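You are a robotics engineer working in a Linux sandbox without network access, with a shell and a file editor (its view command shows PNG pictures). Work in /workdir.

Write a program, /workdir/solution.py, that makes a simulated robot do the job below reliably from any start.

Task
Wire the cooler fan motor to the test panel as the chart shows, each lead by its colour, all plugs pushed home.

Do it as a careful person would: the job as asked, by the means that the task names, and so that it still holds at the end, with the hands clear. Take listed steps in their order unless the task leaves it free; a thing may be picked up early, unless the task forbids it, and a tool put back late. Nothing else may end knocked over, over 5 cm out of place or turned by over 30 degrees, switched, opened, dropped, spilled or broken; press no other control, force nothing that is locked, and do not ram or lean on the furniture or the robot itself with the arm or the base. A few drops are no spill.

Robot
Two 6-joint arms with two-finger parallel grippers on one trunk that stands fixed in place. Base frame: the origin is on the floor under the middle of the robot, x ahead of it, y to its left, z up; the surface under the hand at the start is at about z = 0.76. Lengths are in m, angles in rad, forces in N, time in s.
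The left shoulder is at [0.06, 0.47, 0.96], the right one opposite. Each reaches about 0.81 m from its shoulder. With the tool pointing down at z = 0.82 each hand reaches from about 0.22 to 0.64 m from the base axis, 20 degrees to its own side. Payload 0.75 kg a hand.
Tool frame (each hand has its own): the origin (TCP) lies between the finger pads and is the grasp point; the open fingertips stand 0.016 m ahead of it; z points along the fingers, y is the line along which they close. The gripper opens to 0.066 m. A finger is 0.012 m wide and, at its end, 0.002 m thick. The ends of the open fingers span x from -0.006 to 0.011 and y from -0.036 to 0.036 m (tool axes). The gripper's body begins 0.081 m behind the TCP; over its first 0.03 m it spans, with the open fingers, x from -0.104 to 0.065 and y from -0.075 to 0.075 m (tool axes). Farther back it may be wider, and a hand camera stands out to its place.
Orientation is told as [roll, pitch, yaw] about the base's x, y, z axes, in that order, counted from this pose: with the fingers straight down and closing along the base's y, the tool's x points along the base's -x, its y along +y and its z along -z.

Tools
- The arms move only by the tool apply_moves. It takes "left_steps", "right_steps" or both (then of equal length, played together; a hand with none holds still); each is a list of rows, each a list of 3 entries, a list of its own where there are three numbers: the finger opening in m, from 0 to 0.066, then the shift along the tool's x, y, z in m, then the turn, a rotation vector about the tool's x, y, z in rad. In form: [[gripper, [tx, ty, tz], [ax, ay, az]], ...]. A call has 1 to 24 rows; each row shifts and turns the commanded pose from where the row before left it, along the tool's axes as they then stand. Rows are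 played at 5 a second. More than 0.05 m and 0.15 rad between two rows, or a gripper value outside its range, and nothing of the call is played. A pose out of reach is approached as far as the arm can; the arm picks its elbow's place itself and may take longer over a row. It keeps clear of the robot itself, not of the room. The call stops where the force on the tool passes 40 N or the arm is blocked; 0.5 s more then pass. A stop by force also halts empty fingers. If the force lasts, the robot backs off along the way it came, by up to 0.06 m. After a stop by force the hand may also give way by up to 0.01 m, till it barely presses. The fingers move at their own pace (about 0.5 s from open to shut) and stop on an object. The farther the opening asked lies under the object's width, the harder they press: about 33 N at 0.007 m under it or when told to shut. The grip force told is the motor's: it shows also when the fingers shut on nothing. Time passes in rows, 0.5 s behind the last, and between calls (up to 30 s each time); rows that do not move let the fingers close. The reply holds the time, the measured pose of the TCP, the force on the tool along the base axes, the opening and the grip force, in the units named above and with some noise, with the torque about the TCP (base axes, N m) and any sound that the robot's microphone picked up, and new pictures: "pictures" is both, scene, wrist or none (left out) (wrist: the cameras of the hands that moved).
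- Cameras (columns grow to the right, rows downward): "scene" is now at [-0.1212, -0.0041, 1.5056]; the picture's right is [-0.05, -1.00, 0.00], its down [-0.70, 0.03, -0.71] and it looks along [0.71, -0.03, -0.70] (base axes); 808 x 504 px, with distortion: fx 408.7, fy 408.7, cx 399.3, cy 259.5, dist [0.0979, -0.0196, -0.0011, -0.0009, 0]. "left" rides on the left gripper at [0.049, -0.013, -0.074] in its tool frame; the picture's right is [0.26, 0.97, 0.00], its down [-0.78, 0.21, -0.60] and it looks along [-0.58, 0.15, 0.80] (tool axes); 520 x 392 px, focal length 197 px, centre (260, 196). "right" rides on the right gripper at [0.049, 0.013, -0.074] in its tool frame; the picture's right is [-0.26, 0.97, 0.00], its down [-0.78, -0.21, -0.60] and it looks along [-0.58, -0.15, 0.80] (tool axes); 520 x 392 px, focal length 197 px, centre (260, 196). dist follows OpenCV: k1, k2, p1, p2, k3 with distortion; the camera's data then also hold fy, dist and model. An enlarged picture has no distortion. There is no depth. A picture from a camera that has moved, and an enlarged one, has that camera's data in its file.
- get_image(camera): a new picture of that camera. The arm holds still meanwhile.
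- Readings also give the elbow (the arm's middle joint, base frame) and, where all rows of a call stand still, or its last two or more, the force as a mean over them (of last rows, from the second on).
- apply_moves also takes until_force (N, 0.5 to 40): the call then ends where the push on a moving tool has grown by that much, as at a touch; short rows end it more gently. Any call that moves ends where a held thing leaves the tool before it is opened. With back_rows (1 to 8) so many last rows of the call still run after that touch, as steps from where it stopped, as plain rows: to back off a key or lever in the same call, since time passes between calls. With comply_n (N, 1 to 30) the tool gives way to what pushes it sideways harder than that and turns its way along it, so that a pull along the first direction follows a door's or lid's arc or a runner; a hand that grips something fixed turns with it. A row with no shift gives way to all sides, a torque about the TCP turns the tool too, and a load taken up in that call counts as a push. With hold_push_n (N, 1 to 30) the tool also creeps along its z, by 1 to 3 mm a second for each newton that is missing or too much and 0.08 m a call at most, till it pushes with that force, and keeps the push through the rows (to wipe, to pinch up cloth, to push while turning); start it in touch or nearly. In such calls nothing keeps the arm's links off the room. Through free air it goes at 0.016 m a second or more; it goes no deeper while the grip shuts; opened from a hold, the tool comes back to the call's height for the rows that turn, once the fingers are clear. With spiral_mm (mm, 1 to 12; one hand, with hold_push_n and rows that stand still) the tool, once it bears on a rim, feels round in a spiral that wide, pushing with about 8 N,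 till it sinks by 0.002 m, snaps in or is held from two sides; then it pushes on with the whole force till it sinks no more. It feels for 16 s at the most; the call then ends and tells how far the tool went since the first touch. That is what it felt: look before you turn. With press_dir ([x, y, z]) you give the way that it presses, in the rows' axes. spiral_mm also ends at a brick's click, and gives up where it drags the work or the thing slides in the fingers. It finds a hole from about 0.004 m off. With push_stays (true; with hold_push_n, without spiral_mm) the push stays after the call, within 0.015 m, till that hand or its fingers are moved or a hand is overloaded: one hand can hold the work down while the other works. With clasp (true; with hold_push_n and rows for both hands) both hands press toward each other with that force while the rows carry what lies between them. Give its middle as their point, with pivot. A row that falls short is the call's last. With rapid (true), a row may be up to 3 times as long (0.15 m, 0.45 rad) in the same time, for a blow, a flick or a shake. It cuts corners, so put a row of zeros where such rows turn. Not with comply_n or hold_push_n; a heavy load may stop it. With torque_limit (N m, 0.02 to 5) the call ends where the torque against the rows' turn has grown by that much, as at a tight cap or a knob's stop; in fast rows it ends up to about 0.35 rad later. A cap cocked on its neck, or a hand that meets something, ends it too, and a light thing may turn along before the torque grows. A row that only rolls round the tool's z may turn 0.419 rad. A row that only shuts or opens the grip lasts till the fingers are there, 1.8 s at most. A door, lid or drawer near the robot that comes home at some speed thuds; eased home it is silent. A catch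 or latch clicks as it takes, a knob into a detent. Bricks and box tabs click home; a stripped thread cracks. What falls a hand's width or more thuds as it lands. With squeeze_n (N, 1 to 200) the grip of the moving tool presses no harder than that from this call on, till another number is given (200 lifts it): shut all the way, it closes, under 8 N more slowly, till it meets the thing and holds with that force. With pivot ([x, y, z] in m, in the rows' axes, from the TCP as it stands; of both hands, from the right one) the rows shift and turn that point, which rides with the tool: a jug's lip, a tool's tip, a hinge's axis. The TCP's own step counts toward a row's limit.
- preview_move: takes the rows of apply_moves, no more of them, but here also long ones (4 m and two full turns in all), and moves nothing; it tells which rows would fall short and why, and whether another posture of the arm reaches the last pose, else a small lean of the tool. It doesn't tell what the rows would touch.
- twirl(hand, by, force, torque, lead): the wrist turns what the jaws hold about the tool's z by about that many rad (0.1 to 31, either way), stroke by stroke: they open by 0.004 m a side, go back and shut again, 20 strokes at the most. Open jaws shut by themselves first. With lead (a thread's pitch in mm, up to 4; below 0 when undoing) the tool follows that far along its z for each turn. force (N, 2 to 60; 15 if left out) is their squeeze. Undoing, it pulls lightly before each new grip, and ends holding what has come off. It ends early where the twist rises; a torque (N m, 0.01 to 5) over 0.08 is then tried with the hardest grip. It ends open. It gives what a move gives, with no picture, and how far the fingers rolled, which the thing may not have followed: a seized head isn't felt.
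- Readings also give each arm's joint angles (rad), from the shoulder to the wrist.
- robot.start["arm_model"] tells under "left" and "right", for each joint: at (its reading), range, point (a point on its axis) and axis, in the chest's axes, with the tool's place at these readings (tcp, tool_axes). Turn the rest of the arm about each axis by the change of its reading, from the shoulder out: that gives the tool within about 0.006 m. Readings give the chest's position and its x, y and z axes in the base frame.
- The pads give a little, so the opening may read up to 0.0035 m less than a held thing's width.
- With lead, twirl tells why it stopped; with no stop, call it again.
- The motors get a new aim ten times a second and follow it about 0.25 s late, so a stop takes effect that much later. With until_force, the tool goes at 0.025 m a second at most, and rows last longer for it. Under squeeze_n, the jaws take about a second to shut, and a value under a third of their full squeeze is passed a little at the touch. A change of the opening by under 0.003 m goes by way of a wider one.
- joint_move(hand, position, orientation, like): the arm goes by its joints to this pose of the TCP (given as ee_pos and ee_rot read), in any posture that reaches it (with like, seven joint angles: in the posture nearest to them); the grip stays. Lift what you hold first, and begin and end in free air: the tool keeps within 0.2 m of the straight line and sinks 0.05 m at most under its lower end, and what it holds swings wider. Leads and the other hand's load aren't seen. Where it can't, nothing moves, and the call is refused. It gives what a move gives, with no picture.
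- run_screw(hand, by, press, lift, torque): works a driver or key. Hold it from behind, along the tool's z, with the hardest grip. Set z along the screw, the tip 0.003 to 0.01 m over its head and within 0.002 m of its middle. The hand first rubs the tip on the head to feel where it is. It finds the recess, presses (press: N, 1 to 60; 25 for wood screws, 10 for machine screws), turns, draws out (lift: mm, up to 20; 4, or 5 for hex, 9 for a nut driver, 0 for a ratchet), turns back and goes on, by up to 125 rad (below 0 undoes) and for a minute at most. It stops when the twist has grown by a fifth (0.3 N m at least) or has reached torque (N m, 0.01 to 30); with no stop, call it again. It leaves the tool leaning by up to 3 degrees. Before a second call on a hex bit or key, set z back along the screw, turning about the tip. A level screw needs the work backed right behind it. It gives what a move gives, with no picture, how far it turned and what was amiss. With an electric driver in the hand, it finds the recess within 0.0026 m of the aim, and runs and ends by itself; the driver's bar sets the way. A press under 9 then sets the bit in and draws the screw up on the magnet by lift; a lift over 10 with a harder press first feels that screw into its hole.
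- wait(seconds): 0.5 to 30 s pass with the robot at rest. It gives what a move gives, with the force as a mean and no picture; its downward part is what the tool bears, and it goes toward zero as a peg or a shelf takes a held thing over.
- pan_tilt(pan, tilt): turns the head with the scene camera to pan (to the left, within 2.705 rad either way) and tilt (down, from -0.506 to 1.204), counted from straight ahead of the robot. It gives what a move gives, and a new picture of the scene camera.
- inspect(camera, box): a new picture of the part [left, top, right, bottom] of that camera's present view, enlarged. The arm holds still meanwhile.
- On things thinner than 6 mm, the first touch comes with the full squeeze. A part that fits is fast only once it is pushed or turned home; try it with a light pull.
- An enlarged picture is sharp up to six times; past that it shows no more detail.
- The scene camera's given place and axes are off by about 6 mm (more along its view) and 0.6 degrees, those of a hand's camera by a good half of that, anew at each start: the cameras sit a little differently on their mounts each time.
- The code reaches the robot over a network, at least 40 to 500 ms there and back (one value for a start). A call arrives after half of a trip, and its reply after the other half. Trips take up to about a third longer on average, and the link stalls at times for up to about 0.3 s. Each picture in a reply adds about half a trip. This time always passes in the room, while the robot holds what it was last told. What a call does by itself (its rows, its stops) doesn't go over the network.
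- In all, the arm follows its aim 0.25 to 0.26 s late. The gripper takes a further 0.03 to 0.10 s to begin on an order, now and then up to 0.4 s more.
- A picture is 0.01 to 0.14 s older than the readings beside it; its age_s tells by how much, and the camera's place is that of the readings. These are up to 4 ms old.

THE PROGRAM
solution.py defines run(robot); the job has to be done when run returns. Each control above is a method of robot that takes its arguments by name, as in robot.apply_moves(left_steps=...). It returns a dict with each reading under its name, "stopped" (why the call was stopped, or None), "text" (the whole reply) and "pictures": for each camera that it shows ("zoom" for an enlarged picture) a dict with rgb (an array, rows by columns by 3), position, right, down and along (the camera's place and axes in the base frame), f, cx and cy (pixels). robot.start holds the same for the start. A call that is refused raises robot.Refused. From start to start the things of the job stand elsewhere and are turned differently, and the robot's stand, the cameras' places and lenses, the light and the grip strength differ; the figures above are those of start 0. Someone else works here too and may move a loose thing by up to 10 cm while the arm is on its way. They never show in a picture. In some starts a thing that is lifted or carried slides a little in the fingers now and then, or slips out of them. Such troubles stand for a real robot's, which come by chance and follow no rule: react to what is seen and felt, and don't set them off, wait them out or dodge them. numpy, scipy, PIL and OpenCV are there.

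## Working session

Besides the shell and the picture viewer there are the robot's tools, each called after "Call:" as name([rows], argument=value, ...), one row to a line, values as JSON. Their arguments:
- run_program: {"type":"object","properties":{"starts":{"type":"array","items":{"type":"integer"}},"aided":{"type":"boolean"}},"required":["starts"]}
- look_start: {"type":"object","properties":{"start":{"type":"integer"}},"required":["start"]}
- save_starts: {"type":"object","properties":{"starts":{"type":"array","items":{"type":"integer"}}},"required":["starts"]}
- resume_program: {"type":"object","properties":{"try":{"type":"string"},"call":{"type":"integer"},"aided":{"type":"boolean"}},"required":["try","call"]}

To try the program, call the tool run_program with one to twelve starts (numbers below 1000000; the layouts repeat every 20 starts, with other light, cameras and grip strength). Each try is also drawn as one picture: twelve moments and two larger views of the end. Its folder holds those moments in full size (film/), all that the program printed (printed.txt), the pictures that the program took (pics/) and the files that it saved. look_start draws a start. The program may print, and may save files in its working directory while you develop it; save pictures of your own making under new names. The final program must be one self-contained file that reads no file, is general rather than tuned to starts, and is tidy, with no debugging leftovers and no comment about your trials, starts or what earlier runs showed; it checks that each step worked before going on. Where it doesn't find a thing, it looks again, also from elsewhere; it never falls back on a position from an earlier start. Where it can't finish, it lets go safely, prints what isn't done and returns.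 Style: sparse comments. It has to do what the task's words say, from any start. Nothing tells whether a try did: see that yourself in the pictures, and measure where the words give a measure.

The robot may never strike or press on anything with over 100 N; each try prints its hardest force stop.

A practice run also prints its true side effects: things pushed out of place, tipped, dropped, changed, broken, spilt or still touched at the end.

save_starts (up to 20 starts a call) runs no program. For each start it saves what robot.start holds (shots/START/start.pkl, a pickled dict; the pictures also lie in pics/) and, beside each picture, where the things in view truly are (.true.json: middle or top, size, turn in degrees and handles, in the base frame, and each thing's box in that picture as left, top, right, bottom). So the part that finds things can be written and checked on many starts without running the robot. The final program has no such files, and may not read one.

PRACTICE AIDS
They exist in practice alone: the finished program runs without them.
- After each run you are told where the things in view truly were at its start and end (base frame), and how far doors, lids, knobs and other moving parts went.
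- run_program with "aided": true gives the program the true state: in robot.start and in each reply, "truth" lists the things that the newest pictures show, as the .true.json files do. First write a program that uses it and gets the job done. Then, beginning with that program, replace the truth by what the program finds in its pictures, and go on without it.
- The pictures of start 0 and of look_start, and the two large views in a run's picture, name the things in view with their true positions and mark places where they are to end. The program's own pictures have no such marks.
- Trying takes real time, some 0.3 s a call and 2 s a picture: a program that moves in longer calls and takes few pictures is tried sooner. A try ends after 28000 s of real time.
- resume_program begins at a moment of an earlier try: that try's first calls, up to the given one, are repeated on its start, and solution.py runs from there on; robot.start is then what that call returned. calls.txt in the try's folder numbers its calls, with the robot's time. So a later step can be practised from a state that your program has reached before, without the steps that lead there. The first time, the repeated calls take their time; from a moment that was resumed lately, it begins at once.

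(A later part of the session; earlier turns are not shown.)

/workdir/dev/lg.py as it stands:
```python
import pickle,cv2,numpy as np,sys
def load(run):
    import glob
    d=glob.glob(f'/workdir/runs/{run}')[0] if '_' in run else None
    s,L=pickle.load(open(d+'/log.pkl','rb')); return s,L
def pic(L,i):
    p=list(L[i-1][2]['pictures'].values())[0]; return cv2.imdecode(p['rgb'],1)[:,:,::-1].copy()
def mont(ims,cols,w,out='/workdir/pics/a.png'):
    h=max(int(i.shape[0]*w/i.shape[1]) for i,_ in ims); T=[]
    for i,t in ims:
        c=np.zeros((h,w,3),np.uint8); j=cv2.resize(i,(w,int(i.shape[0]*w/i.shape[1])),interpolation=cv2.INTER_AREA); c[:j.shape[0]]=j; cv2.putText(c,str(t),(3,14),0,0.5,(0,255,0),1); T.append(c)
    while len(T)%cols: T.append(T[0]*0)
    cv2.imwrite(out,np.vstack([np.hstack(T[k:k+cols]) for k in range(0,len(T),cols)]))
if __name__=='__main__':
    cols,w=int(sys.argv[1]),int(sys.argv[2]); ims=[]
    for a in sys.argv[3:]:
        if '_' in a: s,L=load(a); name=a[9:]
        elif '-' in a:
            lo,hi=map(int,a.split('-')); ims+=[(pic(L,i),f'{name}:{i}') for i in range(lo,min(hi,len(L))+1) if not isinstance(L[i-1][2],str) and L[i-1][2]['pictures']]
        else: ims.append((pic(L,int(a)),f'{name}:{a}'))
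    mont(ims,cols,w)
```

```bash
cd /workdir && cat src/d_plan.py
```

```text
Plan = namedtuple('Plan', 'cost hand tilt skew plug socket')
TILTS = np.radians([10, 16, 21, 26, 31, 36])
SKEWS = np.radians([-36, -24, -12, 0, 12, 24, 36])
ROLLS = np.radians([-40, -30, -20, -10, 0, 10, 20, 30, 40])
JAW, RELEASE, HOVER, PIN = 0.026, 0.02, 0.07, TIP - HALF
# Before a socket the plug waits low and nose up, so that its wire stays off the robot's platform.
WAITING = dict(gap=0.025, rise=0.04, nose=0.2)
# To ease a unit back at a socket: how far to its left the fingers push, their opening, and how far ahead
# the socket must be for the loops to hang clear of the platform. No socket is shifted by more than LEEWAY.
EASING = {'START': (0.0, 0.038, 0.395), 'L': (-0.017, 0.0, 0.368), 'N': (0.017, 0.0, 0.368)}
LEEWAY = 0.04


def mesh(*values):
    return [a.ravel() for a in np.meshgrid(*values, indexing='ij')]


def flat(points, z=0.0):
    return points * [1, 1, 0] + np.multiply.outer(z, UP)


def grasp_pose(centre, yaw, tilt):
    """The tool with its fingertips on the table, to either side of a lying plug."""
    ahead = 0.006 * np.cos(tilt) + 0.016 * np.sin(tilt) - 0.007
    height = 0.011 * np.sin(tilt) + 0.016 * np.cos(tilt)
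    return flat(centre, TABLE + height) - np.asarray(ahead)[..., None] * heading(yaw), stance(yaw, tilt)


def usual_hold(tilt):
    p, rot = grasp_pose(np.zeros(3), 0.0, tilt)
    return Plug(apply(flip(rot), (TABLE + RADIUS) * UP - p), rot[..., 0, :], 0.0)


class Scout(Rig):
    """Finds the motor, the panel and the plugs."""

    def overlook(self, point, focal=1150):
        box = zoom_box(View(self.scene).project(point), self.scene, focal / self.scene['f'])
        return self.world.settle(View(self.robot.inspect(camera='scene', box=box)['pictures']['zoom']))

    def hidden(self, points, margin=0.0):
        """Whether the motor or the panel stands between the head camera and these points."""
        rays = self.views[0].place - points
        steps = np.arange(0, 0.27, 0.01)[:, None] * (rays / rays[..., 2:])[..., None, :]
        return self.distance(points[..., None, :] + steps).min(-1) < margin

    def locate(self, views, units=ROWS):
        """Brings the poses of the units up to date; tells whether their free sockets were all found."""
        discs, complete = [dark_discs(view) for view in views], True
        for name in units:
            free = [socket for socket in ROWS[name][0] if socket not in self.seated]
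            enough = min(len(free), max(3, len(free) - 2))
            found = [self.world.match(view, blobs, free) if self.located else {} for view, blobs in zip(views, discs)]
            if max(map(len, found)) < enough:
                rows = [find_row(view, blobs, name, free) for view, blobs in zip(views, discs) if len(blobs)]
                pose, hits = max(rows, key=lambda row: len(row[1]), default=(None, {}))
                if len(hits) >= max(enough, 2) and not (self.located and norm(pose[:2] - self.world.frame(name)[0][:2]) > 0.13):
                    self.world.reset(name, pose)
                    found = [self.world.match(view, blobs, free) for view, blobs in zip(views, discs)]
            complete &= max(map(len, found)) >= enough
            for i, view in enumerate(views):
                if len(found[i]) >= min(2, len(free)):
                    self.world.learn(view, found[i])
                    used = np.array(list(found[i].values())).reshape(-1, 1, 2)
                    discs[i] = discs[i][np.all(norm(discs[i][:, :2] - used) > 1, 0)]
        return complete

    def look(self):
        for hand in HANDS:
            self.park(hand)
        for tilt, x in ((0.9, 0.42), (0.75, 0.55), (1.05, 0.35)):
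            if self.scene is None:
                self.state = self.robot.pan_tilt(pan=0.0, tilt=tilt)
                self.scene = self.state['pictures']['scene']
            self.views = [self.overlook(np.array([x, y, TABLE])) for y in (0, 0.3, -0.3)]
            if self.locate(self.views) or self.located:
                self.located = True
                self.table = TableMap([self.world.settle(view) for view in self.views], self.hidden)
                return
            self.scene = None
        raise Setback('the sockets of the motor and the panel are not to be seen')

    def socketed(self, view, name):
        """Fits the plug that should sit in a socket."""
        inward = self.world.frame(name)[1]
        start = Plug(self.world.socket(name) - HALF * inward, inward, 0)
        fits = [fit_plug(view, look, start, level_frame(inward), [0.004, 0.003, 0.0003, 0.03, 0.005])
                for look in LOOKS[COLOUR[name]] if look != 'bleached']
        return max(fits, key=lambda fit: fit.score)

    def loose_plugs(self, colour, views, extra=0):
        found = [plug for view in views
                 for plug in lying_plugs(view, LOOKS[colour][0], TableMap.LOW + 0.04, TableMap.HIGH - 0.04)
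                 if plug.score > 0.6 and self.distance(plug.centre) > 0.008
                 and (view.hand or not self.hidden(plug.centre) and self.table.around(plug.centre) > 0.4)]
        plugs = []
        for plug in sorted(found, key=lambda plug: -plug.score):
            if all(norm(plug.centre - other.centre) > 0.011 for other in plugs):
                plugs.append(plug)
        return plugs[:len(set(CHART[colour]) - self.seated) + extra]

    def visit(self, hand, points, yaw, dip, far, cost):
        """Takes a picture from the best of these ways for a hand's camera to look at a point, if any will do."""
        rot = stance(yaw, np.pi / 2 - dip - 0.2 + 0 * yaw)
        eye = points - far[:, None] * (np.cos(dip) * heading(yaw) - np.sin(dip) * UP)
        q = self.solve(hand, eye - rot @ EYE[hand], rot)
        cost = (cost + self.strain(hand, q, 0.066) + penalty(self.clearance(hand, q, 0.066), 0.05, 8)
                + 0.3 * norm(q - self.joints(hand)))
        if not np.isfinite(cost.min()):
            return []
        self.travel(hand, q[cost.argmin()], opening=0.066)
        return [self.glance(hand)]

    def calibrate(self, hand):
        """Shows the sockets to a hand's camera from several sides, to learn where that arm truly stands."""
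        views = []
        for swing, dip, far in ((55, 38, 0.34), (25, 58, 0.27), (0, 48, 0.23)):
            origin, inward, left = self.world.frame('panel')
            more, turn, aside = mesh((0, 0.03, 0.06), np.radians([0, 10, 20]), (0.06, 0.1, 0.14))
            yaw = bearing(inward) - SIDE[hand] * (np.radians(swing) + turn)
            for view in self.visit(hand, origin + np.outer(SIDE[hand] * aside, left), yaw, np.radians(dip), far + more,
                                   5 * more + turn + 3 * np.abs(aside - 0.08)):
                views.append(view)
                self.sight(view, 3)
        for side in (1, -1) if views else ():
            corner, pixel, clarity = fingertip([self.world.settle(view) for view in views], side)
            if clarity > 0.42:
                self.world.learn_mount(views[-1], corner, pixel)
        self.park(hand)

    def search(self, colour):
        """Looks for a lead's loose plugs with the hands' cameras."""
        plugs = []
        for hand in HANDS:
            for x, y in ((0.26, 0.06), (0.28, 0.3), (0.5, 0.3)):
                yaw, far = mesh(np.radians([0, -30, -60, -90]) * SIDE[hand], (0.26, 0.3, 0.34))
                views = self.visit(hand, np.array([x, SIDE[hand] * y, TABLE]), yaw, 1.2, far, 10 * far)
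                plugs = self.loose_plugs(colour, views)
                if plugs:
                    break
            self.park(hand)
            if plugs:
                break
        return plugs

    def strays(self, colour, plug, views):
        """Where the views agree on another lead in the way of the fingers: distances aside of a plug, and heights."""
        s, t, h = mesh(np.arange(-0.034, 0.011, 0.002), np.arange(-0.016, 0.017, 0.002), np.arange(0.002, 0.045, 0.002))
        points = flat(plug.centre, TABLE) + np.stack([s, t, h], -1) @ level_frame(unit(flat(plug.axis)))
        found = np.zeros(len(points), bool)
        for other in set(CHART) - {colour, 'black'}:
            votes, vetoed = 0, False
            for view in views:
                pixels, blur = view.project(points), int(0.003 * view.scale(plug.centre)) | 1
                shown = view.shows(pixels) & ~view.behind_fingers(points, 0.002)
                there = sample(cv2.dilate(view.mask(other), np.ones((blur, blur))), pixels) > 0.5
                votes, vetoed = votes + (shown & there) * (2 if view.hand else 1), vetoed | shown & ~there
            found |= (votes > 2) & ~vetoed & (s > -0.011 - 0.5 * h)
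        return np.abs(t[found]), h[found]

    def sight(self, view, least):
        """Takes in the free sockets that a hand's camera shows."""
        found = self.world.match(view, dark_discs(view), [name for name in OWNER if name not in self.seated])
        if len(found) < least:
            return {}
        self.world.learn(view, found)
        return found


class Planner(Scout):
    """Chooses arm, grasp and posture."""

    def __init__(self, robot):
        super().__init__(robot)
        self.failed, self.undone, self.steps = [], dict.fromkeys(CHART, 0), dict.fromkeys(CHART, 0)

    def facing(self, name, held, roll, gap, rise=0.0, nose=0.0):
        """The tool with a held plug in line with a socket and its tip this far before the face."""
        _, inward, left = self.world.frame(name)
        rot = stance(bearing(inward), np.arcsin(held.axis[..., 2]), roll)
        rot = spin(-nose * left) @ between(apply(rot, held.axis), inward) @ rot
        return self.world.socket(name) - gap * inward + rise * UP - apply(rot, held.centre + TIP * held.axis), rot

    def insertions(self, hand, name, held, roll):
        """The cost of each way into a socket, and the readings at which it begins."""
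        seat, front, waiting = (self.solve(hand, *self.facing(name, held, roll, **where))
                                for where in (dict(gap=-PIN), dict(gap=0.024), WAITING))
        soft = np.maximum(self.softness(hand, seat, self.world.frame(name)[1]) / 0.003 - 1, 0)
        cost = (self.strain(hand, seat, RELEASE, close=True, skip=name) + 5 * soft ** 2
                + penalty(self.arms[hand].bend(seat), 1.2, 10)
                + sum(self.strain(hand, q, 0.01, close=True, skip=name) for q in (front, waiting)) / 2)
        return cost + 1.5 * roll ** 2 + 3 * np.maximum(norm(seat - waiting) + norm(seat - front) - 1.0, 0), waiting

    def grasps(self, hand, centre, yaw, tilt):
        """The cost of each way to grasp a lying plug, and the readings at which it begins."""
        p, rot = grasp_pose(centre, yaw, tilt)
        low, high = self.solve(hand, p, rot), self.solve(hand, p + HOVER * UP, rot)
        spheres = hand_spheres(JAW)
        centres = p[..., None, :] + spheres[:, :3] @ flip(rot)
        undersides = (centres - spheres[:, 3:] * UP)[..., 2:, :]
        crowding = (self.table.may_be_filled(undersides) * ramp(undersides[..., 2], 0.88, 0.8)).max(-1)
        passing = self.distance(flat(centres[..., :2, :], SOCKET_Z), self.seated).min(-1)
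        return (self.strain(hand, low, JAW, close=True) + self.strain(hand, high, JAW) / 2 + 4 * crowding
                + penalty(passing, 0.013, 12) + 3 * np.maximum(norm(high - low) - 0.7, 0)), high

    def entangled(self, colour, plug):
        """Whether other wires lie where the fingers close."""
        points = plug.centre + patch(range(-14, 10, 3), (-14, -11, -8, 8, 11, 14)) @ level_frame(plug.axis)[:2]
        return any(self.table.at(layer, points).sum() > 2 for other, layer in self.table.leads.items()
                   if other not in (colour, 'black'))

    def plan(self, plug, socket, hands=HANDS):
        """The best way to take a lying plug to a socket, or with no socket just to pick it up."""
        plans, dip = [], -np.arcsin(plug.axis[2])
        for hand in hands:
            tilt, skew = mesh(TILTS, SKEWS)
            cost, q = self.grasps(hand, plug.centre, bearing(plug.axis) + skew, tilt - dip)
            cost = cost + 4 * (tilt - 0.45) ** 2 + 6 * skew ** 2 + 0.1 * norm(q - self.rest(hand))
            for old in self.failed:
                if old.hand == hand and norm(old.plug.centre - plug.centre) < 0.008:
                    cost += 1.5 + 2 * (np.abs(skew - old.skew) < 0.1)
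            if socket:
                held_tilt, roll = mesh(TILTS, ROLLS)
                after, goal = self.insertions(hand, socket, usual_hold(held_tilt), roll)
                cost += np.where(tilt[:, None] == held_tilt, after + 0.04 * norm(q[:, None] - goal) ** 2, np.inf).min(1)
            i = cost.argmin()
            plans.append(Plan(cost[i], hand, tilt[i] - dip, skew[i], plug, socket))
        return min(plans, key=lambda plan: plan.cost)

    def mouth(self, name):
        """Where the wire leaves a plug in this socket."""
        return self.world.socket(name) - 0.045 * self.world.frame(name)[1]

    def spots(self):
        """Open places on the table, with a cost for how narrow each is."""
        x, y = mesh(np.arange(0.23, 0.56, 0.015), np.arange(-0.44, 0.45, 0.025))
        points = np.stack([x, y, 0 * x + TABLE + RADIUS], -1)
        taken = ~self.table.bare | np.any(list(self.table.leads.values()), 0)
        room = self.table.at(self.table.room(taken), points)
        keep = (self.table.around(points) > 0.6) & (self.distance(points, self.seated) > 0.045)
        return points[keep], (penalty(room, 0.035, 4) + penalty(x - self.table.edge, 0.1, 8))[keep]

    def onward(self, centres, yaws, socket):
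        """The cost of taking plugs that lay like this to a socket."""
        costs = []
        for hand, tilt in product(HANDS, TILTS[[2, 3, 4]]):
            after, goal = self.insertions(hand, socket, usual_hold(tilt), ROLLS)
            if np.isfinite(after.min()):
                cost, q = self.grasps(hand, centres, yaws, tilt + 0 * yaws)
                costs.append(cost + (after + 0.04 * norm(q[:, None] - goal) ** 2).min(1))
        return np.min(costs + [np.full(len(centres), np.inf)], 0)

    def sideways(self, name):
        """The direction along the faces from a socket toward the one at its lead's other end."""
        left = unit(sum(self.world.frame(owner)[2] for owner in ROWS))
        return left * np.sign((self.world.socket(PARTNER[name]) - self.world.socket(name)) @ left)

    def ends(self, colour):
        """A lead's free sockets in working order. A short lead between the units begins where there is
        less room, and at its other end when it has to be laid anew."""
        first, second = CHART[colour]
        run = self.world.socket(second) - self.world.socket(first)
        if OWNER[first] != OWNER[second] and norm(run) < 0.15 and (run[0] < -0.045) != self.undone[colour] % 2:
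            first, second = second, first
        return [name for name in (first, second) if name not in self.seated]

    def choose(self, colour, plugs, candidates):
        """The next step with a lead, if any; a plug that no arm can take to its socket is moved."""
        free, plans = self.ends(colour), []
        moving = 4 + 1.5 * self.steps[colour] if len(free) == 1 else 12
        for plug in candidates:
            doubt = 3 * self.entangled(colour, plug) + 4 * max(0.85 - plug.score, 0)
            side = np.cross(plug.axis, sum(other.centre - plug.centre for other in plugs)) @ UP
            for name in free + [None]:
                plan = self.plan(plug, name)
                extra = (side * self.sideways(name)[1] < 0) + 5.5 * (name != free[0]) if name else moving
                plans.append(plan._replace(cost=plan.cost + doubt + extra))
        return min((plan for plan in plans if np.isfinite(plan.cost)), key=lambda plan: plan.cost, default=None)

    def buries(self, colour, other):
        """Whether this lead's loop would come to lie over a loose plug of the other."""
        name = CHART[colour][0]
        start, way = self.world.socket(name), self.sideways(name)
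        width = (self.world.socket(PARTNER[name]) - start) @ way
        return any(-0.04 < (plug.centre - start) @ way < width + 0.04 and plug.centre[0] < start[0] + 0.02
                   for plug in self.loose_plugs(other, self.views))

    def front(self, points, depth):
        """These points, set at a depth before the faces of the motor and the panel."""
        points = flat(points, SOCKET_Z)
        ahead = np.arange(0.6, 0.2, -0.004)
        lines = points[..., None, :] * [0, 1, 1] + ahead[:, None] * [1, 0, 0]
        first = np.where(self.distance(lines) < depth, ahead, points[..., :1] - depth).min(-1)
        return points * [0, 1, 1] + first[..., None] * [1, 0, 0]

    def landings(self, colour, name, shift):
        """Places for a lead's free plug while the other goes into this socket, the best first."""
        start, way = self.world.socket(name), self.sideways(name)
        reach = np.arange(0.6 * LENGTH[colour], 0.05, -0.015)
        legs = np.array([(self.world.socket(taken) - start) @ way for taken in self.seated | {name}])
        cost = penalty(np.abs(reach[:, None] - 0.03 - legs), 0.08).sum(1) - 0.5 * reach
        end = self.world.socket(PARTNER[name])
        points = end + (reach[np.argsort(cost)[:8], None] - abs(shift) / 2 - (end - start) @ way) * way
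        points = self.front(points, np.clip(end[0] - self.table.edge - 0.06, 0.05, 0.075) + shift / 2)
        return np.maximum(points, [self.table.edge + 0.04, -np.inf, 0])

    def lift_spots(self, point, ahead):
        """Places over which to lift a lead whose plug was taken here, the best first."""
        behind = flat(point - 0.08 * ahead)
        return behind + np.linspace(0, 0.6, 5)[:, None] * (np.array([self.table.edge + 0.09, behind[1], 0]) - behind)

    def aloft(self, hand, colour, spots, yaw):
        """The readings at which a held lead's free plug hangs clear over one of the spots (the first if
        it can), and those at which that plug stands on the table."""
        index, turn, nose, height = mesh(range(len(spots)), np.radians(np.arange(-90, 91, 15)),
                                         np.radians(np.arange(20, 71, 10)), (0.09, 0.05))
        touch = TABLE + LENGTH[colour] + 0.07 - 0.055 * (1 - np.sin(nose))
        p = flat(spots[index], touch) + 0.06 * np.cos(nose)[:, None] * heading(yaw + turn)
        rot = stance(yaw + turn, np.arcsin(self.held[hand].axis[2]) + nose)
        high, low = self.solve(hand, p + np.outer(height, UP), rot), self.solve(hand, p - 0.02 * UP, rot)
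        cost = (self.strain(hand, high, 0.01) + self.strain(hand, low, 0.01) + 2 * turn ** 2 + 2 * (nose - 0.9) ** 2
                + 0.5 * index - 50 * height + 0.2 * norm(high - self.joints(hand)) ** 2 + norm(high - low) ** 2)
        if not np.isfinite(cost.min()):
            raise Setback(f'the {hand} arm cannot lift the {colour} lead clear')
        return high[cost.argmin()], low[cost.argmin()]

    def drawn_out(self, hand, colour, name, end):
        """The readings at which a held lead lies stretched from its other end past this socket."""
        (_, inward, left), held = self.world.frame(name), self.held[hand]
        p, rot = self.facing(name, held, 0.0, **WAITING)
        side = np.sign((p - end) @ left)
        spare = max(LENGTH[colour] - 0.08 - abs((p - end) @ left), 0)
        share, turn, rise, nose = mesh((1, 0.7, 0.4, 0), (0, 0.3, 0.6), (0.01, 0.03, 0.06), (0.2, 0.4, 0.6))
        q = self.solve(hand, p + np.outer(side * spare * share, left) + np.outer(rise, UP),
                       stance(bearing(inward) + side * turn, np.arcsin(held.axis[2]) + nose))
        return q[np.argmin(self.strain(hand, q, 0.01) + 6 * (1 - share) - turn + 15 * rise - nose)]
```

```bash
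cd /workdir && cat src/e_job.py
```

```text
class Job(Planner):
    """Picks the plugs up and pushes them home."""

    def __init__(self, robot):
        super().__init__(robot)
        self.hangs, self.misses = dict.fromkeys(CHART, 0), dict.fromkeys(CHART, 0)
        self.colour, self.shunned, self.places = None, [], {}
        self.early, self.late = ['L', 'N', 'L', 'N'], ['START', 'START']

    def spot(self, hand, colour, plug, reach):
        """Finds a lying plug again with the hand's camera."""
        view = self.zoom(hand, plug.centre, 1.6)
        plug = refind(view, colour, plug, reach)
        if plug is None:
            raise Setback(f'the {colour} plug is not where it was seen')
        return view, plug

    def touch_down(self, hand, p, rot):
        """Lowers the tool until it meets the table, which is expected at p."""
        for force in (6, 6, 9, 12):
            touched = self.line(hand, p - 0.012 * UP, rot, until_force=force)
            height = self.tool(hand)[0][2] - p[2]
            if touched and height < 0.002:
                break
        return height

    def examine(self, hand, colour):
        """Measures how the plug sits between the fingers."""
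        (p, rot), held = self.tool(hand), self.held[hand]
        view = self.zoom(hand, p + rot @ (held.centre + 0.012 * held.axis), 2.4)
        fit = held_plug(view, colour, held)
        if fit.score > max(0.5, min(held.score - 0.15, 0.7)):
            self.held[hand] = held = fit
        proud = HALF + (held.centre - [-0.006, 0, 0.016]) @ held.axis
        if not 0.001 < proud < 0.025 or not 0.05 < held.axis[2] < 0.75:
            raise Setback(f'the {colour} plug sits badly in the fingers')
        return view

    def pick(self, colour, plan):
        hand, plug = plan.hand, plan.plug

        def pose(rise):
            p, rot = grasp_pose(plug.centre, bearing(plug.axis) + plan.skew, plan.tilt)
            return p + rise * UP, rot

        self.travel(hand, self.solve(hand, *pose(HOVER)), opening=JAW)
        views = list(self.views)
        for reach in (0.025, 0.012, 0.012):
            view, plug = self.spot(hand, colour, plug, reach)
            views.append(view)
            turned = abs(plug.axis[2] - plan.plug.axis[2]) > 0.07
            if turned:
                better = self.plan(plug, plan.socket, [hand])
                plan = better if np.isfinite(better.cost) else plan._replace(plug=plug)
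            if reach < 0.02 and not turned:
                break
            self.line(hand, *pose(0.024))
        aside, height = self.strays(colour, plug, views)
        if self.misses[colour] < 4 and np.sum(aside < np.where(height > 0.021, 0.001, 0.007)) > 10:
            self.shunned.append(plug.centre)
            raise Setback(f'another lead lies across the {colour} plug')
        if len(aside) > 12:
            # Shut fingers pass between the wires, and part them as they open.
            self.line(hand, *pose(0.05))
            self.grip(hand, 0.002)
            self.line(hand, *pose(plug.centre[2] - TABLE + RADIUS + 0.005), pace=0.3)
            self.grip(hand, 0.019 + 0.017 * abs(np.tan(plan.skew)))
        elif norm(self.tool(hand)[0] - pose(0.024)[0]) > 0.003:
            self.line(hand, *pose(0.016))
        if self.touch_down(hand, *pose(0)) > 0.008:
            raise Setback('the fingers came down on something')
        self.grip(hand, 0.0)
        self.hold(hand, colour, usual_hold(plan.tilt - np.arcsin(plug.axis[2])))
        # A pin that lies under a seated plug is drawn out from there first.
        backs = np.outer((0, 0.015, 0.03), plug.axis * [1, 1, 0])
        above = flat(plug.centre + np.outer((HALF, TIP), plug.axis) - backs[:, None], SOCKET_Z)
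        back = backs[np.minimum(self.distance(above, self.seated).min(1), 0.008).argmax()]
        for rise in (0.012, 0.045) if back.any() else (0.045,):
            p, rot = pose(rise)
            self.line(hand, p - back, rot)
        self.examine(hand, colour)

    def hold(self, hand, colour, plug):
        if not 0.0075 < self.width(hand) < 0.0118:
            raise Setback(f'the fingers did not close on the {colour} plug alone')
        self.held[hand] = plug

    def unplug(self, name, latched=True):
        """Draws a plug out of its socket; tells which hand has it."""
        colour, hold = COLOUR[name], usual_hold(0.45)
        ways = {hand: self.insertions(hand, name, hold, ROLLS) for hand in HANDS}
        hand = min(HANDS, key=lambda hand: ways[hand][0].min())
        cost, q = ways[hand]
        if not np.isfinite(cost.min()):
            raise Setback(f'no hand can get at the plug in {name}')
        roll, inward = ROLLS[cost.argmin()], self.world.frame(name)[1]
        self.travel(hand, q[cost.argmin()], opening=RELEASE + 0.004)
        for rise in (0.03, 0.016):
            self.line(hand, *self.facing(name, hold, roll, -PIN, rise))
            view = self.zoom(hand, self.world.socket(name) - HALF * inward, 1.6)
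            plug = self.socketed(view, name)
            if plug.score > 0.5:
                self.world.loosen(OWNER[name], [0.001, 0.001, 0.005])
                self.world.learn(view, {name: view.project(plug.centre + HALF * inward)}, 0.0006)
        self.line(hand, *self.facing(name, hold, roll, -PIN), pace=0.3)
        self.grip(hand, 0.0)
        self.hold(hand, colour, hold)
        popped = self.pull(hand, name)
        self.world.loosen(OWNER[name], [0.004, 0.002, 0.03])
        if latched and not popped:
            self.let_go(hand, RELEASE)
            raise Setback(f'the plug did not come out of {name}')
        self.seated.discard(name)
        self.back_off(hand, 0.035)
        self.heard.clear()
        self.examine(hand, colour)
        return hand

    def lay(self, hand, colour):
        """Puts the held plug down where it can be taken to its socket."""
        held, free = self.held[hand], self.ends(colour)
        anchor, here = self.anchor(colour), self.tool(hand)[0]
        centres, cost = self.spots()
        cost += (25 if anchor is None and not self.hangs[colour] else 5) * norm(centres - here)
        if anchor is not None:
            cost += penalty(LENGTH[colour] - norm(centres - anchor), 0.13, 30)
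        index, yaw = mesh(np.argsort(cost)[:120], np.radians(np.arange(-150, 151, 30)))
        tilt = np.clip(np.arcsin(held.axis[2]), 0.1, 0.7)
        own, q = self.grasps(hand, centres[index], yaw, tilt + 0 * yaw)
        cost = cost[index] + own + 0.2 * norm(q - self.joints(hand)) ** 2
        few = np.argsort(cost)[:500]
        i = few[np.argmin(cost[few] + np.minimum(self.onward(centres[index[few]], yaw[few], free[0]), 20))]
        if np.isfinite(cost[i]):
            self.travel(hand, q[i], anchor=anchor)
            self.touch_down(hand, *grasp_pose(centres[index[i]], yaw[i], tilt))
        self.let_go(hand)

    def let_go(self, hand, opening=JAW):
        self.grip(hand, opening)
        p, rot = self.tool(hand)
        self.line(hand, p - 0.03 * rot[:, 2] + 0.025 * UP)

    def anchor(self, colour):
        return next((self.mouth(name) for name in CHART[colour] if name in self.seated), None)

    def hang(self, hand, colour, name, shift):
        """Carries a lead hanging free, and lays it out from near its second socket past its first."""
        p, rot = self.tool(hand)
        ahead = unit(flat(rot @ self.held[hand].axis))
        lifts = flat(p + 0.04 * np.array([-ahead, 0 * ahead, unit(flat(self.arms[hand].shoulder - p))]), TABLE + 0.15)
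        self.line(hand, lifts[np.minimum(self.arms[hand].slack(self.solve(hand, lifts, rot)), 0.1).argmax()], pace=1.0)
        high, low = self.aloft(hand, colour, self.lift_spots(p, ahead), bearing(ahead))
        self.travel(hand, low)
        self.glide(hand, high, 0.25)
        high, low = self.aloft(hand, colour, self.landings(colour, name, shift), bearing(self.world.frame(name)[1]))
        self.travel(hand, high, pace=0)
        self.glide(hand, low, 0)
        self.glide(hand, self.drawn_out(hand, colour, name, self.tool(hand)[0]), 0.6)

    def approach(self, hand, name):
        """The roll with which to enter a socket, and the readings at which to wait before it."""
        cost, q = self.insertions(hand, name, self.held[hand], ROLLS)
        i = np.argmin(cost + 0.04 * norm(q - self.joints(hand)) ** 2)
        if not np.isfinite(cost[i]):
            raise Setback(f'the plug cannot be brought to {name} as it is held')
        return ROLLS[i], q[i]

    def aim(self, hand, colour, name, roll, gap, reach):
        """Holds the plug just before a socket and measures both; tells whether the socket was seen."""
        # The farther out the camera sits, the more its own finger hides, and the hand steps aside for it.
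        out = abs(EYE[hand][1] + self.world.x[self.world.part[hand, 'mount']][1])
        aside = 2.3 * max(out - 0.012, 0) - 0.11 * (gap + 0.01)
        for more in (0, 0.007):
            p, rot = self.facing(name, self.held[hand], roll, gap)
            self.line(hand, p - SIDE[hand] * (aside + more) * rot[:, 1], rot)
            view = self.examine(hand, colour)
            centre, share = fit_disc(view, self.world.socket(name), self.world.frame(name)[2], reach)
            if share > 0.25:
                self.world.learn(view, {name: view.project(centre)}, 0.0004)
                return True
        return False

    def tip(self, hand, name):
        """Where the held plug's tip stands from a socket: inward, to the left and up."""
        (p, rot), held = self.tool(hand), self.held[hand]
        return level_frame(self.world.frame(name)[1]) @ (p + rot @ (held.centre + TIP * held.axis) - self.world.socket(name))

    def nudge(self, hand, name, ahead, astray, load=None):
        """Steps along a socket's axis and back toward it, adding load to the push; gives the push then read.
        In free air, a joint that turns back is helped across its friction."""
        frame, jac = level_frame(self.world.frame(name)[1]), self.arms[hand].jacobian(self.joints(hand))
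        change = np.linalg.solve(jac, np.r_[np.r_[ahead, -0.8 * astray] @ frame, 0, 0, 0])
        if load is None:
            way = np.sign(change)
            change += way * np.maximum(self.FRICTION / 4 - way * self.lag[hand], 0) * ramp(way * change, 0.0005, 0.0015)
        else:
            change += load * frame[0] @ jac[:3] / self.STIFFNESS
        reply = self.shift_aim(hand, change)
        return np.inf if reply['stopped'] else -frame[0] @ reply[hand + '_force']

    def relax(self, hand, slack):
        self.shift_aim(hand, np.clip(slack, -self.FRICTION, self.FRICTION) - self.lag[hand])

    def regrip(self, hand, name):
        """Lets a half-entered plug line itself up with its socket."""
        held, drop = self.held[hand], 0.0
        self.grip(hand, 0.015)
        self.grip(hand, 0.0)
        while self.width(hand) < 0.0075 and drop < 0.008:
            self.grip(hand, 0.015)
            self.line(hand, self.tool(hand)[0] - 0.005 * UP, pace=0.3)
            self.grip(hand, 0.0)
            drop += 0.005
        rot, level = self.tool(hand)[1], np.array([1, 0, 1])
        self.hold(hand, COLOUR[name], Plug(held.centre + drop * rot[2] * level, unit(self.world.frame(name)[1] @ rot * level), 0))

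    def creep(self, hand, name, roll, offset):
        """Brings the tip up to the face, the more slowly the farther it is off its line."""
        self.line(hand, *self.facing(name, self.held[hand], roll, 0.011), pace=0.3)
        for _ in range(20):
            tip = self.tip(hand, name)
            astray = tip[1:] - offset
            if tip[0] > -0.003 or self.nudge(hand, name, 0.0007 + 0.0018 * ramp(norm(astray), 0.0018, 0.0005), astray) > 20:
                break

    def push(self, hand, name, offset):
        """Feeds the pin in, steering the hand back on the axis at every step; tells where it ended."""
        slack, mark = self.lag[hand], len(self.heard)
        idle = min(-self.world.frame(name)[1] @ self.state[hand + '_force'], 15)
        tip, origin, free, stuck, eased, met = self.tip(hand, name), np.zeros(3), 1.0, 0, False, 0.0
        for _ in range(45):
            inside = tip[0] > 0.003
            astray = tip[1:] - np.clip(tip[1:], -0.0015, 0.0015) if inside else tip[1:] - offset
            load = (1 - free) * (2.5 if inside else 1.5 if stuck < 3 else 0)
            force = self.nudge(hand, name, 0.0005 + 0.002 * free, astray, load) - idle
            before, tip = tip, self.tip(hand, name) - origin
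            free = ramp(tip[0] - before[0], 0.0003, 0.002)
            stuck += free < 0.5
            if 'snap' in self.heard[mark:]:
                break
            # A pin that enters goes on under a growing push; one on the rim stops dead, but may slip in when eased.
            dead = not eased and tip[0] < min(met + 0.0015, 0.0085)
            if tip[0] < 0.003 and stuck > 5 or (tip[0] < 0.003 or dead) and force > 10:
                self.relax(hand, slack)
                before, tip, stuck, force = tip, self.tip(hand, name) - origin, 2, 0.0
                if tip[0] < before[0] + 0.0006:
                    return 'rim'
            met = tip[0] if force < 3.5 else met
            entered = eased or tip[0] > max(0.006, met + 0.0025)
            if entered and not eased and (force > 13.5 or tip[0] > PIN):
                self.relax(hand, slack)
                self.regrip(hand, name)
                tip, eased, free = np.array([min(tip[0], 0.009), 0, 0]), True, 0.0
                origin = self.tip(hand, name) - tip
            elif force > (24 if entered else 17) or tip[0] > PIN + 0.004 or norm(tip[1:]) > 0.005:
                break
        self.relax(hand, slack)
        return 'home' if self.heard[mark:][-1:] == ['snap'] else 'stuck'

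    def pull(self, hand, name):
        """Draws the held plug back a little in the same way; tells whether it popped free."""
        self.relax(hand, np.zeros(6))
        origin, mark, tip, free = self.tip(hand, name), len(self.heard), np.zeros(3), 0.0
        for _ in range(16):
            force = self.nudge(hand, name, -0.0005 - 0.001 * free, tip[1:] - np.clip(tip[1:], -0.001, 0.001), 2.5 * (free - 1))
            before, tip = tip, self.tip(hand, name) - origin
            free = ramp(before[0] - tip[0], 0.0003, 0.002)
            if 'pop' in self.heard[mark:] or abs(force) > 28 or tip[0] < -0.011:
                break
        self.relax(hand, self.lag[hand])
        return 'pop' in self.heard[mark:]

    def back_off(self, hand, distance):
        p, rot = self.tool(hand)
        self.line(hand, p - distance * rot @ self.held[hand].axis, pace=0.3)

    def insert(self, hand, colour, name):
        roll, q = self.approach(hand, name)
        self.travel(hand, q, pace=0.7, anchor=self.anchor(colour), berth=0.02)
        self.world.loosen(OWNER[name], [0.001, 0.001, 0.005])
        self.sight(self.glance(hand), 1)
        offsets = patch(np.arange(-2, 2.1, 0.2), np.arange(-1.7, 2.4, 0.2))
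        odds, felt = np.exp(-(norm(offsets - [0, -0.0002 if colour == 'black' else 0.0003]) / 0.0015) ** 2), False
        for _ in range(7):
            if not felt and not any([self.aim(hand, colour, name, roll, 0.024, 0.008),
                                     self.aim(hand, colour, name, roll, 0.014, 0.004)]):
                self.world.loosen(OWNER[name], [0.02, 0.02, 0.05])
                raise Setback(f'{name} is not where it was seen')
            self.creep(hand, name, roll, offsets[odds.argmax()])
            end, missed = self.push(hand, name, offsets[odds.argmax()]), self.tip(hand, name)
            self.world.loosen(OWNER[name], [0.001, 0.001, 0.01])
            if end == 'home':
                self.seated.add(name)
                self.let_go(hand, RELEASE)
                return
            # Meeting the face early or late tells how far off the plug was judged along the line of sight.
            felt, held = not felt and end == 'rim' and 0.003 < abs(missed[0]) < 0.0085, self.held[hand]
            if felt:
                self.held[hand] = held._replace(centre=held.centre + missed[0] * unit(EYE[hand] - held.centre))
                continue
            odds *= 1 - 0.8 * np.exp(-(norm(offsets - missed[1:]) / 0.0011) ** 2)
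            self.back_off(hand, 0.03)
            self.world.loosen(OWNER[name], [0.002, 0.002, 0.02])
        raise Setback(f'the {colour} plug did not go into {name}')

    def make_room(self, name):
        """Eases a unit back a little if the loops would hang against the robot's platform; tells whether it did."""
        beside, opening, roomy = EASING[name]
        frame, start = level_frame(self.world.frame(name)[1]), self.world.socket(name)
        along, aside, _ = frame @ (start - self.places[name])
        wanted = min(roomy - start[0], LEEWAY, np.sqrt(max(LEEWAY ** 2 - aside ** 2, 0)) - along)
        if wanted < 0.008:
            return False
        tilt, roll = mesh(np.radians([25, 32, 39, 46]), np.radians([-20, -10, 0, 10, 20]))
        rot = stance(bearing(frame[0]) + 0 * tilt, tilt, roll)
        p = start + [0, beside, 0.014] @ frame - rot @ [-0.006, 0, 0.016]
        ways = []
        for hand in HANDS:
            low, high = self.solve(hand, p, rot), self.solve(hand, p + [-0.025, 0, 0.05] @ frame, rot)
            cost = (self.strain(hand, low, opening, close=True) + self.strain(hand, high, opening) + 12 * roll ** 2
                    + 1000 * self.softness(hand, low, frame[0]))
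            ways.append((cost.min(), hand, cost.argmin(), high))
        cost, hand, i, high = min(ways)
        if not np.isfinite(cost):
            return False
        self.travel(hand, high[i], opening=opening, berth=0.02)
        self.line(hand, p[i] - 0.012 * frame[0], rot[i], pace=0.4)
        slack, tip, free = self.lag[hand], frame @ (self.tool(hand)[0] - p[i]), 1.0
        for _ in range(50):
            astray = tip[1:] - np.clip(tip[1:], -0.003, 0.003) * (tip[0] > -0.003)
            force = self.nudge(hand, name, 0.0005 + 0.0025 * free, astray, 2 * (1 - free))
            before, tip = tip, frame @ (self.tool(hand)[0] - p[i])
            free = ramp(tip[0] - before[0], 0.0003, 0.002)
            if tip[0] > wanted - 0.003 or max(force, norm(self.state[hand + '_force'])) > 31 or norm(tip[1:]) > 0.011:
                break
        self.relax(hand, slack)
        self.world.loosen(OWNER[name], [0.02, 0.012, 0.1])
        self.world.update(lambda x: self.world.socket(name, x), start + max(tip[0], 0) * frame[0], 0.004)
        self.line(hand, self.tool(hand)[0] + [-0.02, 0, 0.05] @ frame)
        return True

    def audit(self):
        """Strikes off plugs that have left their sockets; after a stray pop, gives the one that stands out most."""
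        popped, self.heard = 'pop' in self.heard, []
        empty = {name for view in self.views for name in self.world.match(view, dark_discs(view), sorted(self.seated))
                 if self.socketed(view, name).score < 0.5}
        gone = {name for name in empty
                if popped or len(self.loose_plugs(COLOUR[name], self.views, 1)) > len(self.ends(COLOUR[name]))}
        self.seated -= gone
        if gone or not popped or not self.seated:
            return None

        def depth(name):
            plug = max((self.socketed(view, name) for view in self.views), key=lambda plug: plug.score)
            return (plug.centre - self.world.socket(name)) @ plug.axis if plug.score > 0.4 else 0
        return min(self.seated, key=depth)

    def advance(self, colour):
        """Does the next thing that this lead needs."""
        plugs = self.loose_plugs(colour, self.views) or self.search(colour)
        open_plugs = [plug for plug in plugs
                      if self.misses[colour] > 3 or all(norm(plug.centre - point) > 0.012 for point in self.shunned)]
        plan = self.choose(colour, plugs, open_plugs)
        taken = [name for name in CHART[colour] if name in self.seated]
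        if taken and (plan is None or self.misses[colour] % 4 == 3):
            hand, stays = self.unplug(taken[0]), False
            self.undone[colour] += 1
            name = self.ends(colour)[0]
        elif plan is None:
            raise Setback(f'no hand can get at a loose {colour} plug')
        else:
            self.failed.append(plan)
            self.pick(colour, plan)
            hand, name = self.failed.pop().hand, plan.socket
            if name is None:
                return self.lay(hand, colour)
            offsets = [plug.centre - self.mouth(name) for plug in plugs if plug is not plan.plug]
            stays = taken or any(offset @ self.sideways(name) > 0.06 and norm(offset) < 0.9 * LENGTH[colour]
                                 for offset in offsets)
        if not stays:
            self.approach(hand, name)
            self.hang(hand, colour, name, (0, 0.03, -0.02)[self.hangs[colour] % 3])
            self.hangs[colour] += 1
        self.insert(hand, colour, name)

    def recover(self):
        """Puts down what a hand still holds, and lifts the hands off the table."""
        for name in ROWS:
            self.world.loosen(name, [0.003, 0.002, 0.02])
        for hand in HANDS:
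            try:
                if self.held[hand]:
                    self.lay(hand, self.colour)
                elif self.tool(hand)[0][2] < 0.83:
                    self.let_go(hand)
            except Setback as trouble:
                print(trouble)
                self.grip(hand, JAW)

    def next_lead(self):
        """A lead that is begun comes first, then one that lies where the next loop will go."""
        todo = [colour for colour in CHART if self.ends(colour) and self.steps[colour] < 12]
        todo.sort(key=lambda colour: (len(self.ends(colour)), self.misses[colour] // 3))
        if todo and len(self.ends(todo[0])) == 2 and todo[0] != self.colour:
            todo.sort(key=lambda other, first=todo[0]: other == first or not self.buries(first, other))
        return todo[0] if todo else None

    def ease(self, names):
        while names:
            if self.make_room(names.pop(0)):
                return True
        return False

    def step(self):
        """Does the next part of the job that the last look calls for; tells whether there was one.
        The motor is eased back last, which draws the finished loops off the platform."""
        if self.ease(self.early):
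            return True
        shaky = self.audit()
        self.colour = colour = COLOUR[shaky] if shaky else self.next_lead()
        if shaky:
            self.insert(self.unplug(shaky, latched=False), colour, shaky)
        elif colour:
            self.steps[colour] += 1
            self.misses[colour] += 1
            self.advance(colour)
            self.misses[colour], self.shunned, self.failed = 0, [], []
        return colour is not None or self.ease(self.late)

    def work(self):
        untried = list(HANDS)
        for _ in range(50):
            try:
                self.look()
                if untried:
                    while untried:
                        self.calibrate(untried.pop(0))
                    continue
                self.places = self.places or {name: self.world.socket(name) for name in OWNER}
                if not self.step():
                    return
            except Setback as trouble:
                print(trouble)
                self.recover()


def run(robot):
    job = Job(robot)
    job.work()
    for colour, names in CHART.items():
        for name in names:
            if name not in job.seated:
                print(f'Not done: the {colour} lead is not plugged into {name}.')
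```

```bash
cd /workdir && cat dev/tail.py && cat dev/ts.sh && cat dev/end.py && ls runs | tail -20
```

```text
import pickle, traceback, time as _time
np.set_printoptions(precision=4, suppress=True, linewidth=200)
TRACE = []
def _short(v):
    if isinstance(v, Plug): return 'Plug(%s,%s,%.2f)' % (np.round(np.asarray(v.centre) * 1e3, 1), np.round(v.axis, 2), v.score)
    if isinstance(v, Plan): return 'Plan(%.1f %s t%.0f s%.0f %s %s)' % (v.cost, v.hand, np.degrees(v.tilt), np.degrees(v.skew), _short(v.plug), v.socket)
    if isinstance(v, View): return 'view'
    if isinstance(v, dict): return '{%s}' % ','.join(map(str, v))
    if isinstance(v, (list, tuple)): return '(%s)' % ', '.join(map(_short, v))
    if isinstance(v, np.ndarray): return 'R' if v.shape == (3, 3) else str(v) if v.size < 7 else 'arr'
    if isinstance(v, float): return '%.4f' % v
    return str(v)
class Recorder:
    def __init__(s, robot):
        s.robot, s.log, s.start, s.Refused = robot, [], robot.start, robot.Refused
    def __getattr__(s, name):
        def call(**k):
            try: r = getattr(s.robot, name)(**k)
            except s.Refused as e:
                s.log.append((name, k, str(e))); raise
            s.log.append((name, k, dict(r, pictures={c: dict(p, rgb=cv2.imencode('.png', p['rgb'])[1]) for c, p in r.get('pictures', {}).items()})))
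            if r.get('stopped') or r.get('heard') or 'as far as the arm' in r['text']:
                TRACE.append('%4d   ! %s %s %s' % (len(s.log), str(r.get('stopped'))[:110], r.get('heard'), 'SHORT' if 'as far as the arm' in r['text'] else ''))
            return r
        return call
REC = [None]
def _traced(owner, name, enter=False):
    f = owner[name] if isinstance(owner, dict) else getattr(owner, name)
    def g(*a, **k):
        args = a if isinstance(owner, dict) else a[1:]
        if enter: TRACE.append('%4d > %s %s' % (len(REC[0].log), name, _short(args)))
        try: r = f(*a, **k)
        except Setback as e:
            TRACE.append('%4d   %s SETBACK %s' % (len(REC[0].log), name, e)); raise
        if not enter: TRACE.append('%4d   %s %s -> %s' % (len(REC[0].log), name, _short(args), _short(r)))
        return r
    if isinstance(owner, dict): owner[name] = g
    else: setattr(owner, name, g)
for _n in ('look', 'calibrate', 'pick', 'hang', 'lay', 'insert', 'recover', 'dangle', 'reseat', 'unplug', 'search', 'regrip', 'make_room'):
    if hasattr(Job, _n): _traced(Job, _n, True)
for _n in ('locate', 'loose_plugs', 'choose', 'socketed', 'spot', 'touch_down', 'sight', 'approach', 'push', 'depth', 'pull', 'audit', 'next_lead'):
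    if hasattr(Job, _n): _traced(Job, _n)
for _n in ('held_plug', 'fit_disc', 'fingertip'): _traced(globals(), _n)
_run = run
def run(robot):
    REC[0] = rec = Recorder(robot)
    try: _run(rec)
    except Exception as e: TRACE.append(traceback.format_exc()); print("CRASH", repr(e))
    finally:
        if type(robot).__name__ not in ('Fake', 'Replay'):
            pickle.dump((rec.start, rec.log), open('log.pkl', 'wb')); open('trace.txt', 'w').write('\n'.join(TRACE) + '\n')
_shift = Job.shift_aim
NOW = {}
def shift_aim(self, hand, change):
    r = _shift(self, hand, change)
    if not self.held[hand]:
        TRACE.append('%4d      tip [tcp %s F %s' % (len(REC[0].log), (self.tool(hand)[0] * 1e3).round(1), np.round(r[hand + '_force'], 1)))
        return r
    name = NOW['name']; B = level_frame(self.world.frame(name)[1])
    T = [t for t in r.get('truth', []) if t['name'] == NOW['colour'] + ' banana plug' and norm(np.array(t['centre']) - self.tool(hand)[0]) < 0.025]
    TRACE.append('%4d      tip %s F %s %s' % (len(REC[0].log), (self.tip(hand, name) * 1e3).round(1), (B @ r[hand + '_force']).round(1), [t['tilt'] for t in T]))
    return r
Job.shift_aim = shift_aim
_unplug = Job.unplug
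def unplug(self, name, **k):
    NOW.update(name=name, colour=COLOUR[name]); return _unplug(self, name, **k)
Job.unplug = unplug
_strays = Job.strays
def strays(self, *a):
    t, h = _strays(self, *a)
    if len(t): TRACE.append('%4d   STRAYS %d blocking %d t>=%.0f h %.0f-%.0f' % (len(REC[0].log), len(t), np.sum(t < np.where(h > 0.021, 0.001, 0.007)), t.min() * 1e3, h.min() * 1e3, h.max() * 1e3))
    return t, h
Job.strays = strays
_insert = Job.insert
def insert(self, hand, colour, name):
    NOW.update(name=name, colour=colour); return _insert(self, hand, colour, name)
Job.insert = insert
_look = Job.look
def look(self):
    _look(self); T = {}
    for n, k, r in REC[0].log[-3:]:
        for t in r.get('truth', []):
            if 'plug' in t['name']: T[t['name'][:3], tuple(t['centre'])] = t
    o, n, l = self.world.frame('panel')
    TRACE.append('%4d   TRUTH ' % len(REC[0].log) + ' '.join('%s(%d,%d,%d|%d)' % (k[0], *(1e3 * (np.array(k[1]) - [0, 0, .76])), t['tilt']) for k, t in sorted(T.items())))
    T = {t['name']: t for n, k, r in REC[0].log[-3:] for t in r.get('truth', []) if 'test lead' in t['name']}
    if len(self.seated) == 8:
        U = {t['name']: t for n, k, r in REC[0].log[-3:] for t in r.get('truth', []) if t['name'] in ('fan test panel', 'cooler fan motor')}
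        TRACE.append('%4d   UNITS %s' % (len(REC[0].log), ' '.join('%s(%d,%d|%.0f)' % (k[:3], *(1e3 * np.array(t['centre'][:2])), t['yaw']) for k, t in U.items())))
        for t in T.values(): TRACE.append('%4d   LEAD %s %s' % (len(REC[0].log), t['name'][:3], ' '.join('(%d,%d,%d)' % tuple(1e3 * (np.array(c) - [0, 0, .76])) for c in sorted(t['corners']))))
Job.look = look
#!/bin/sh
# short trace: ts.sh run from to
awk -v a=${2:-20} -v b=${3:-99999} '$1+0>=a && $1+0<=b' /workdir/runs/$1/trace.txt | grep -v "  locate\|fingertip\|force on the tool changed\|choose\|  tip \[\|held_plug\|fit_disc\|sight\|audit\|> look\|> insert\|None snap\|  approach (\|loose_plugs\|TRUTH\|PEEK \(lifted\|hanging\|waiting\|above\|down\)\|> recover\|  spot (\|socketed" | grep -v "\(pick\|insert\|hang\|unplug\) SETBACK" | sed 's/(view, [a-z]*, Plug([^)]*))//; s/touch_down ([a-z]*, \[[^]]*\], R)/td/; s/Plan(//; s/Plug(//; s/  */ /g; s/\[ /[/g' | cut -c1-${W:-110}
import sys,glob; sys.path.insert(0,'dev')
from lg import *
ims=[]
for d in sorted(glob.glob('runs/%s_*'%sys.argv[1])):
    if len(sys.argv)>4 and d[14:] not in sys.argv[4:]: continue
    st,L=load(d[5:]); idx=[i+1 for i,(n,k,r) in enumerate(L) if n=='inspect' and k.get('camera')=='scene']
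    w=[(L[i-1][1]['box'][2]-L[i-1][1]['box'][0]) for i in idx]
    j=[n for n in range(len(idx)-2) if idx[n+2]==idx[n]+2][-1]
    ims.append((pic(L,idx[j]),d[14:]))
mont(ims,int(sys.argv[2]),int(sys.argv[3]))
021_start123
021_start129
021_start130
021_start131
021_start133
021_start134
021_start136
022_start140
022_start141
022_start142
022_start143
022_start144
022_start145
022_start146
022_start147
022_start148
022_start149
022_start150
022_start151
023_start150
```

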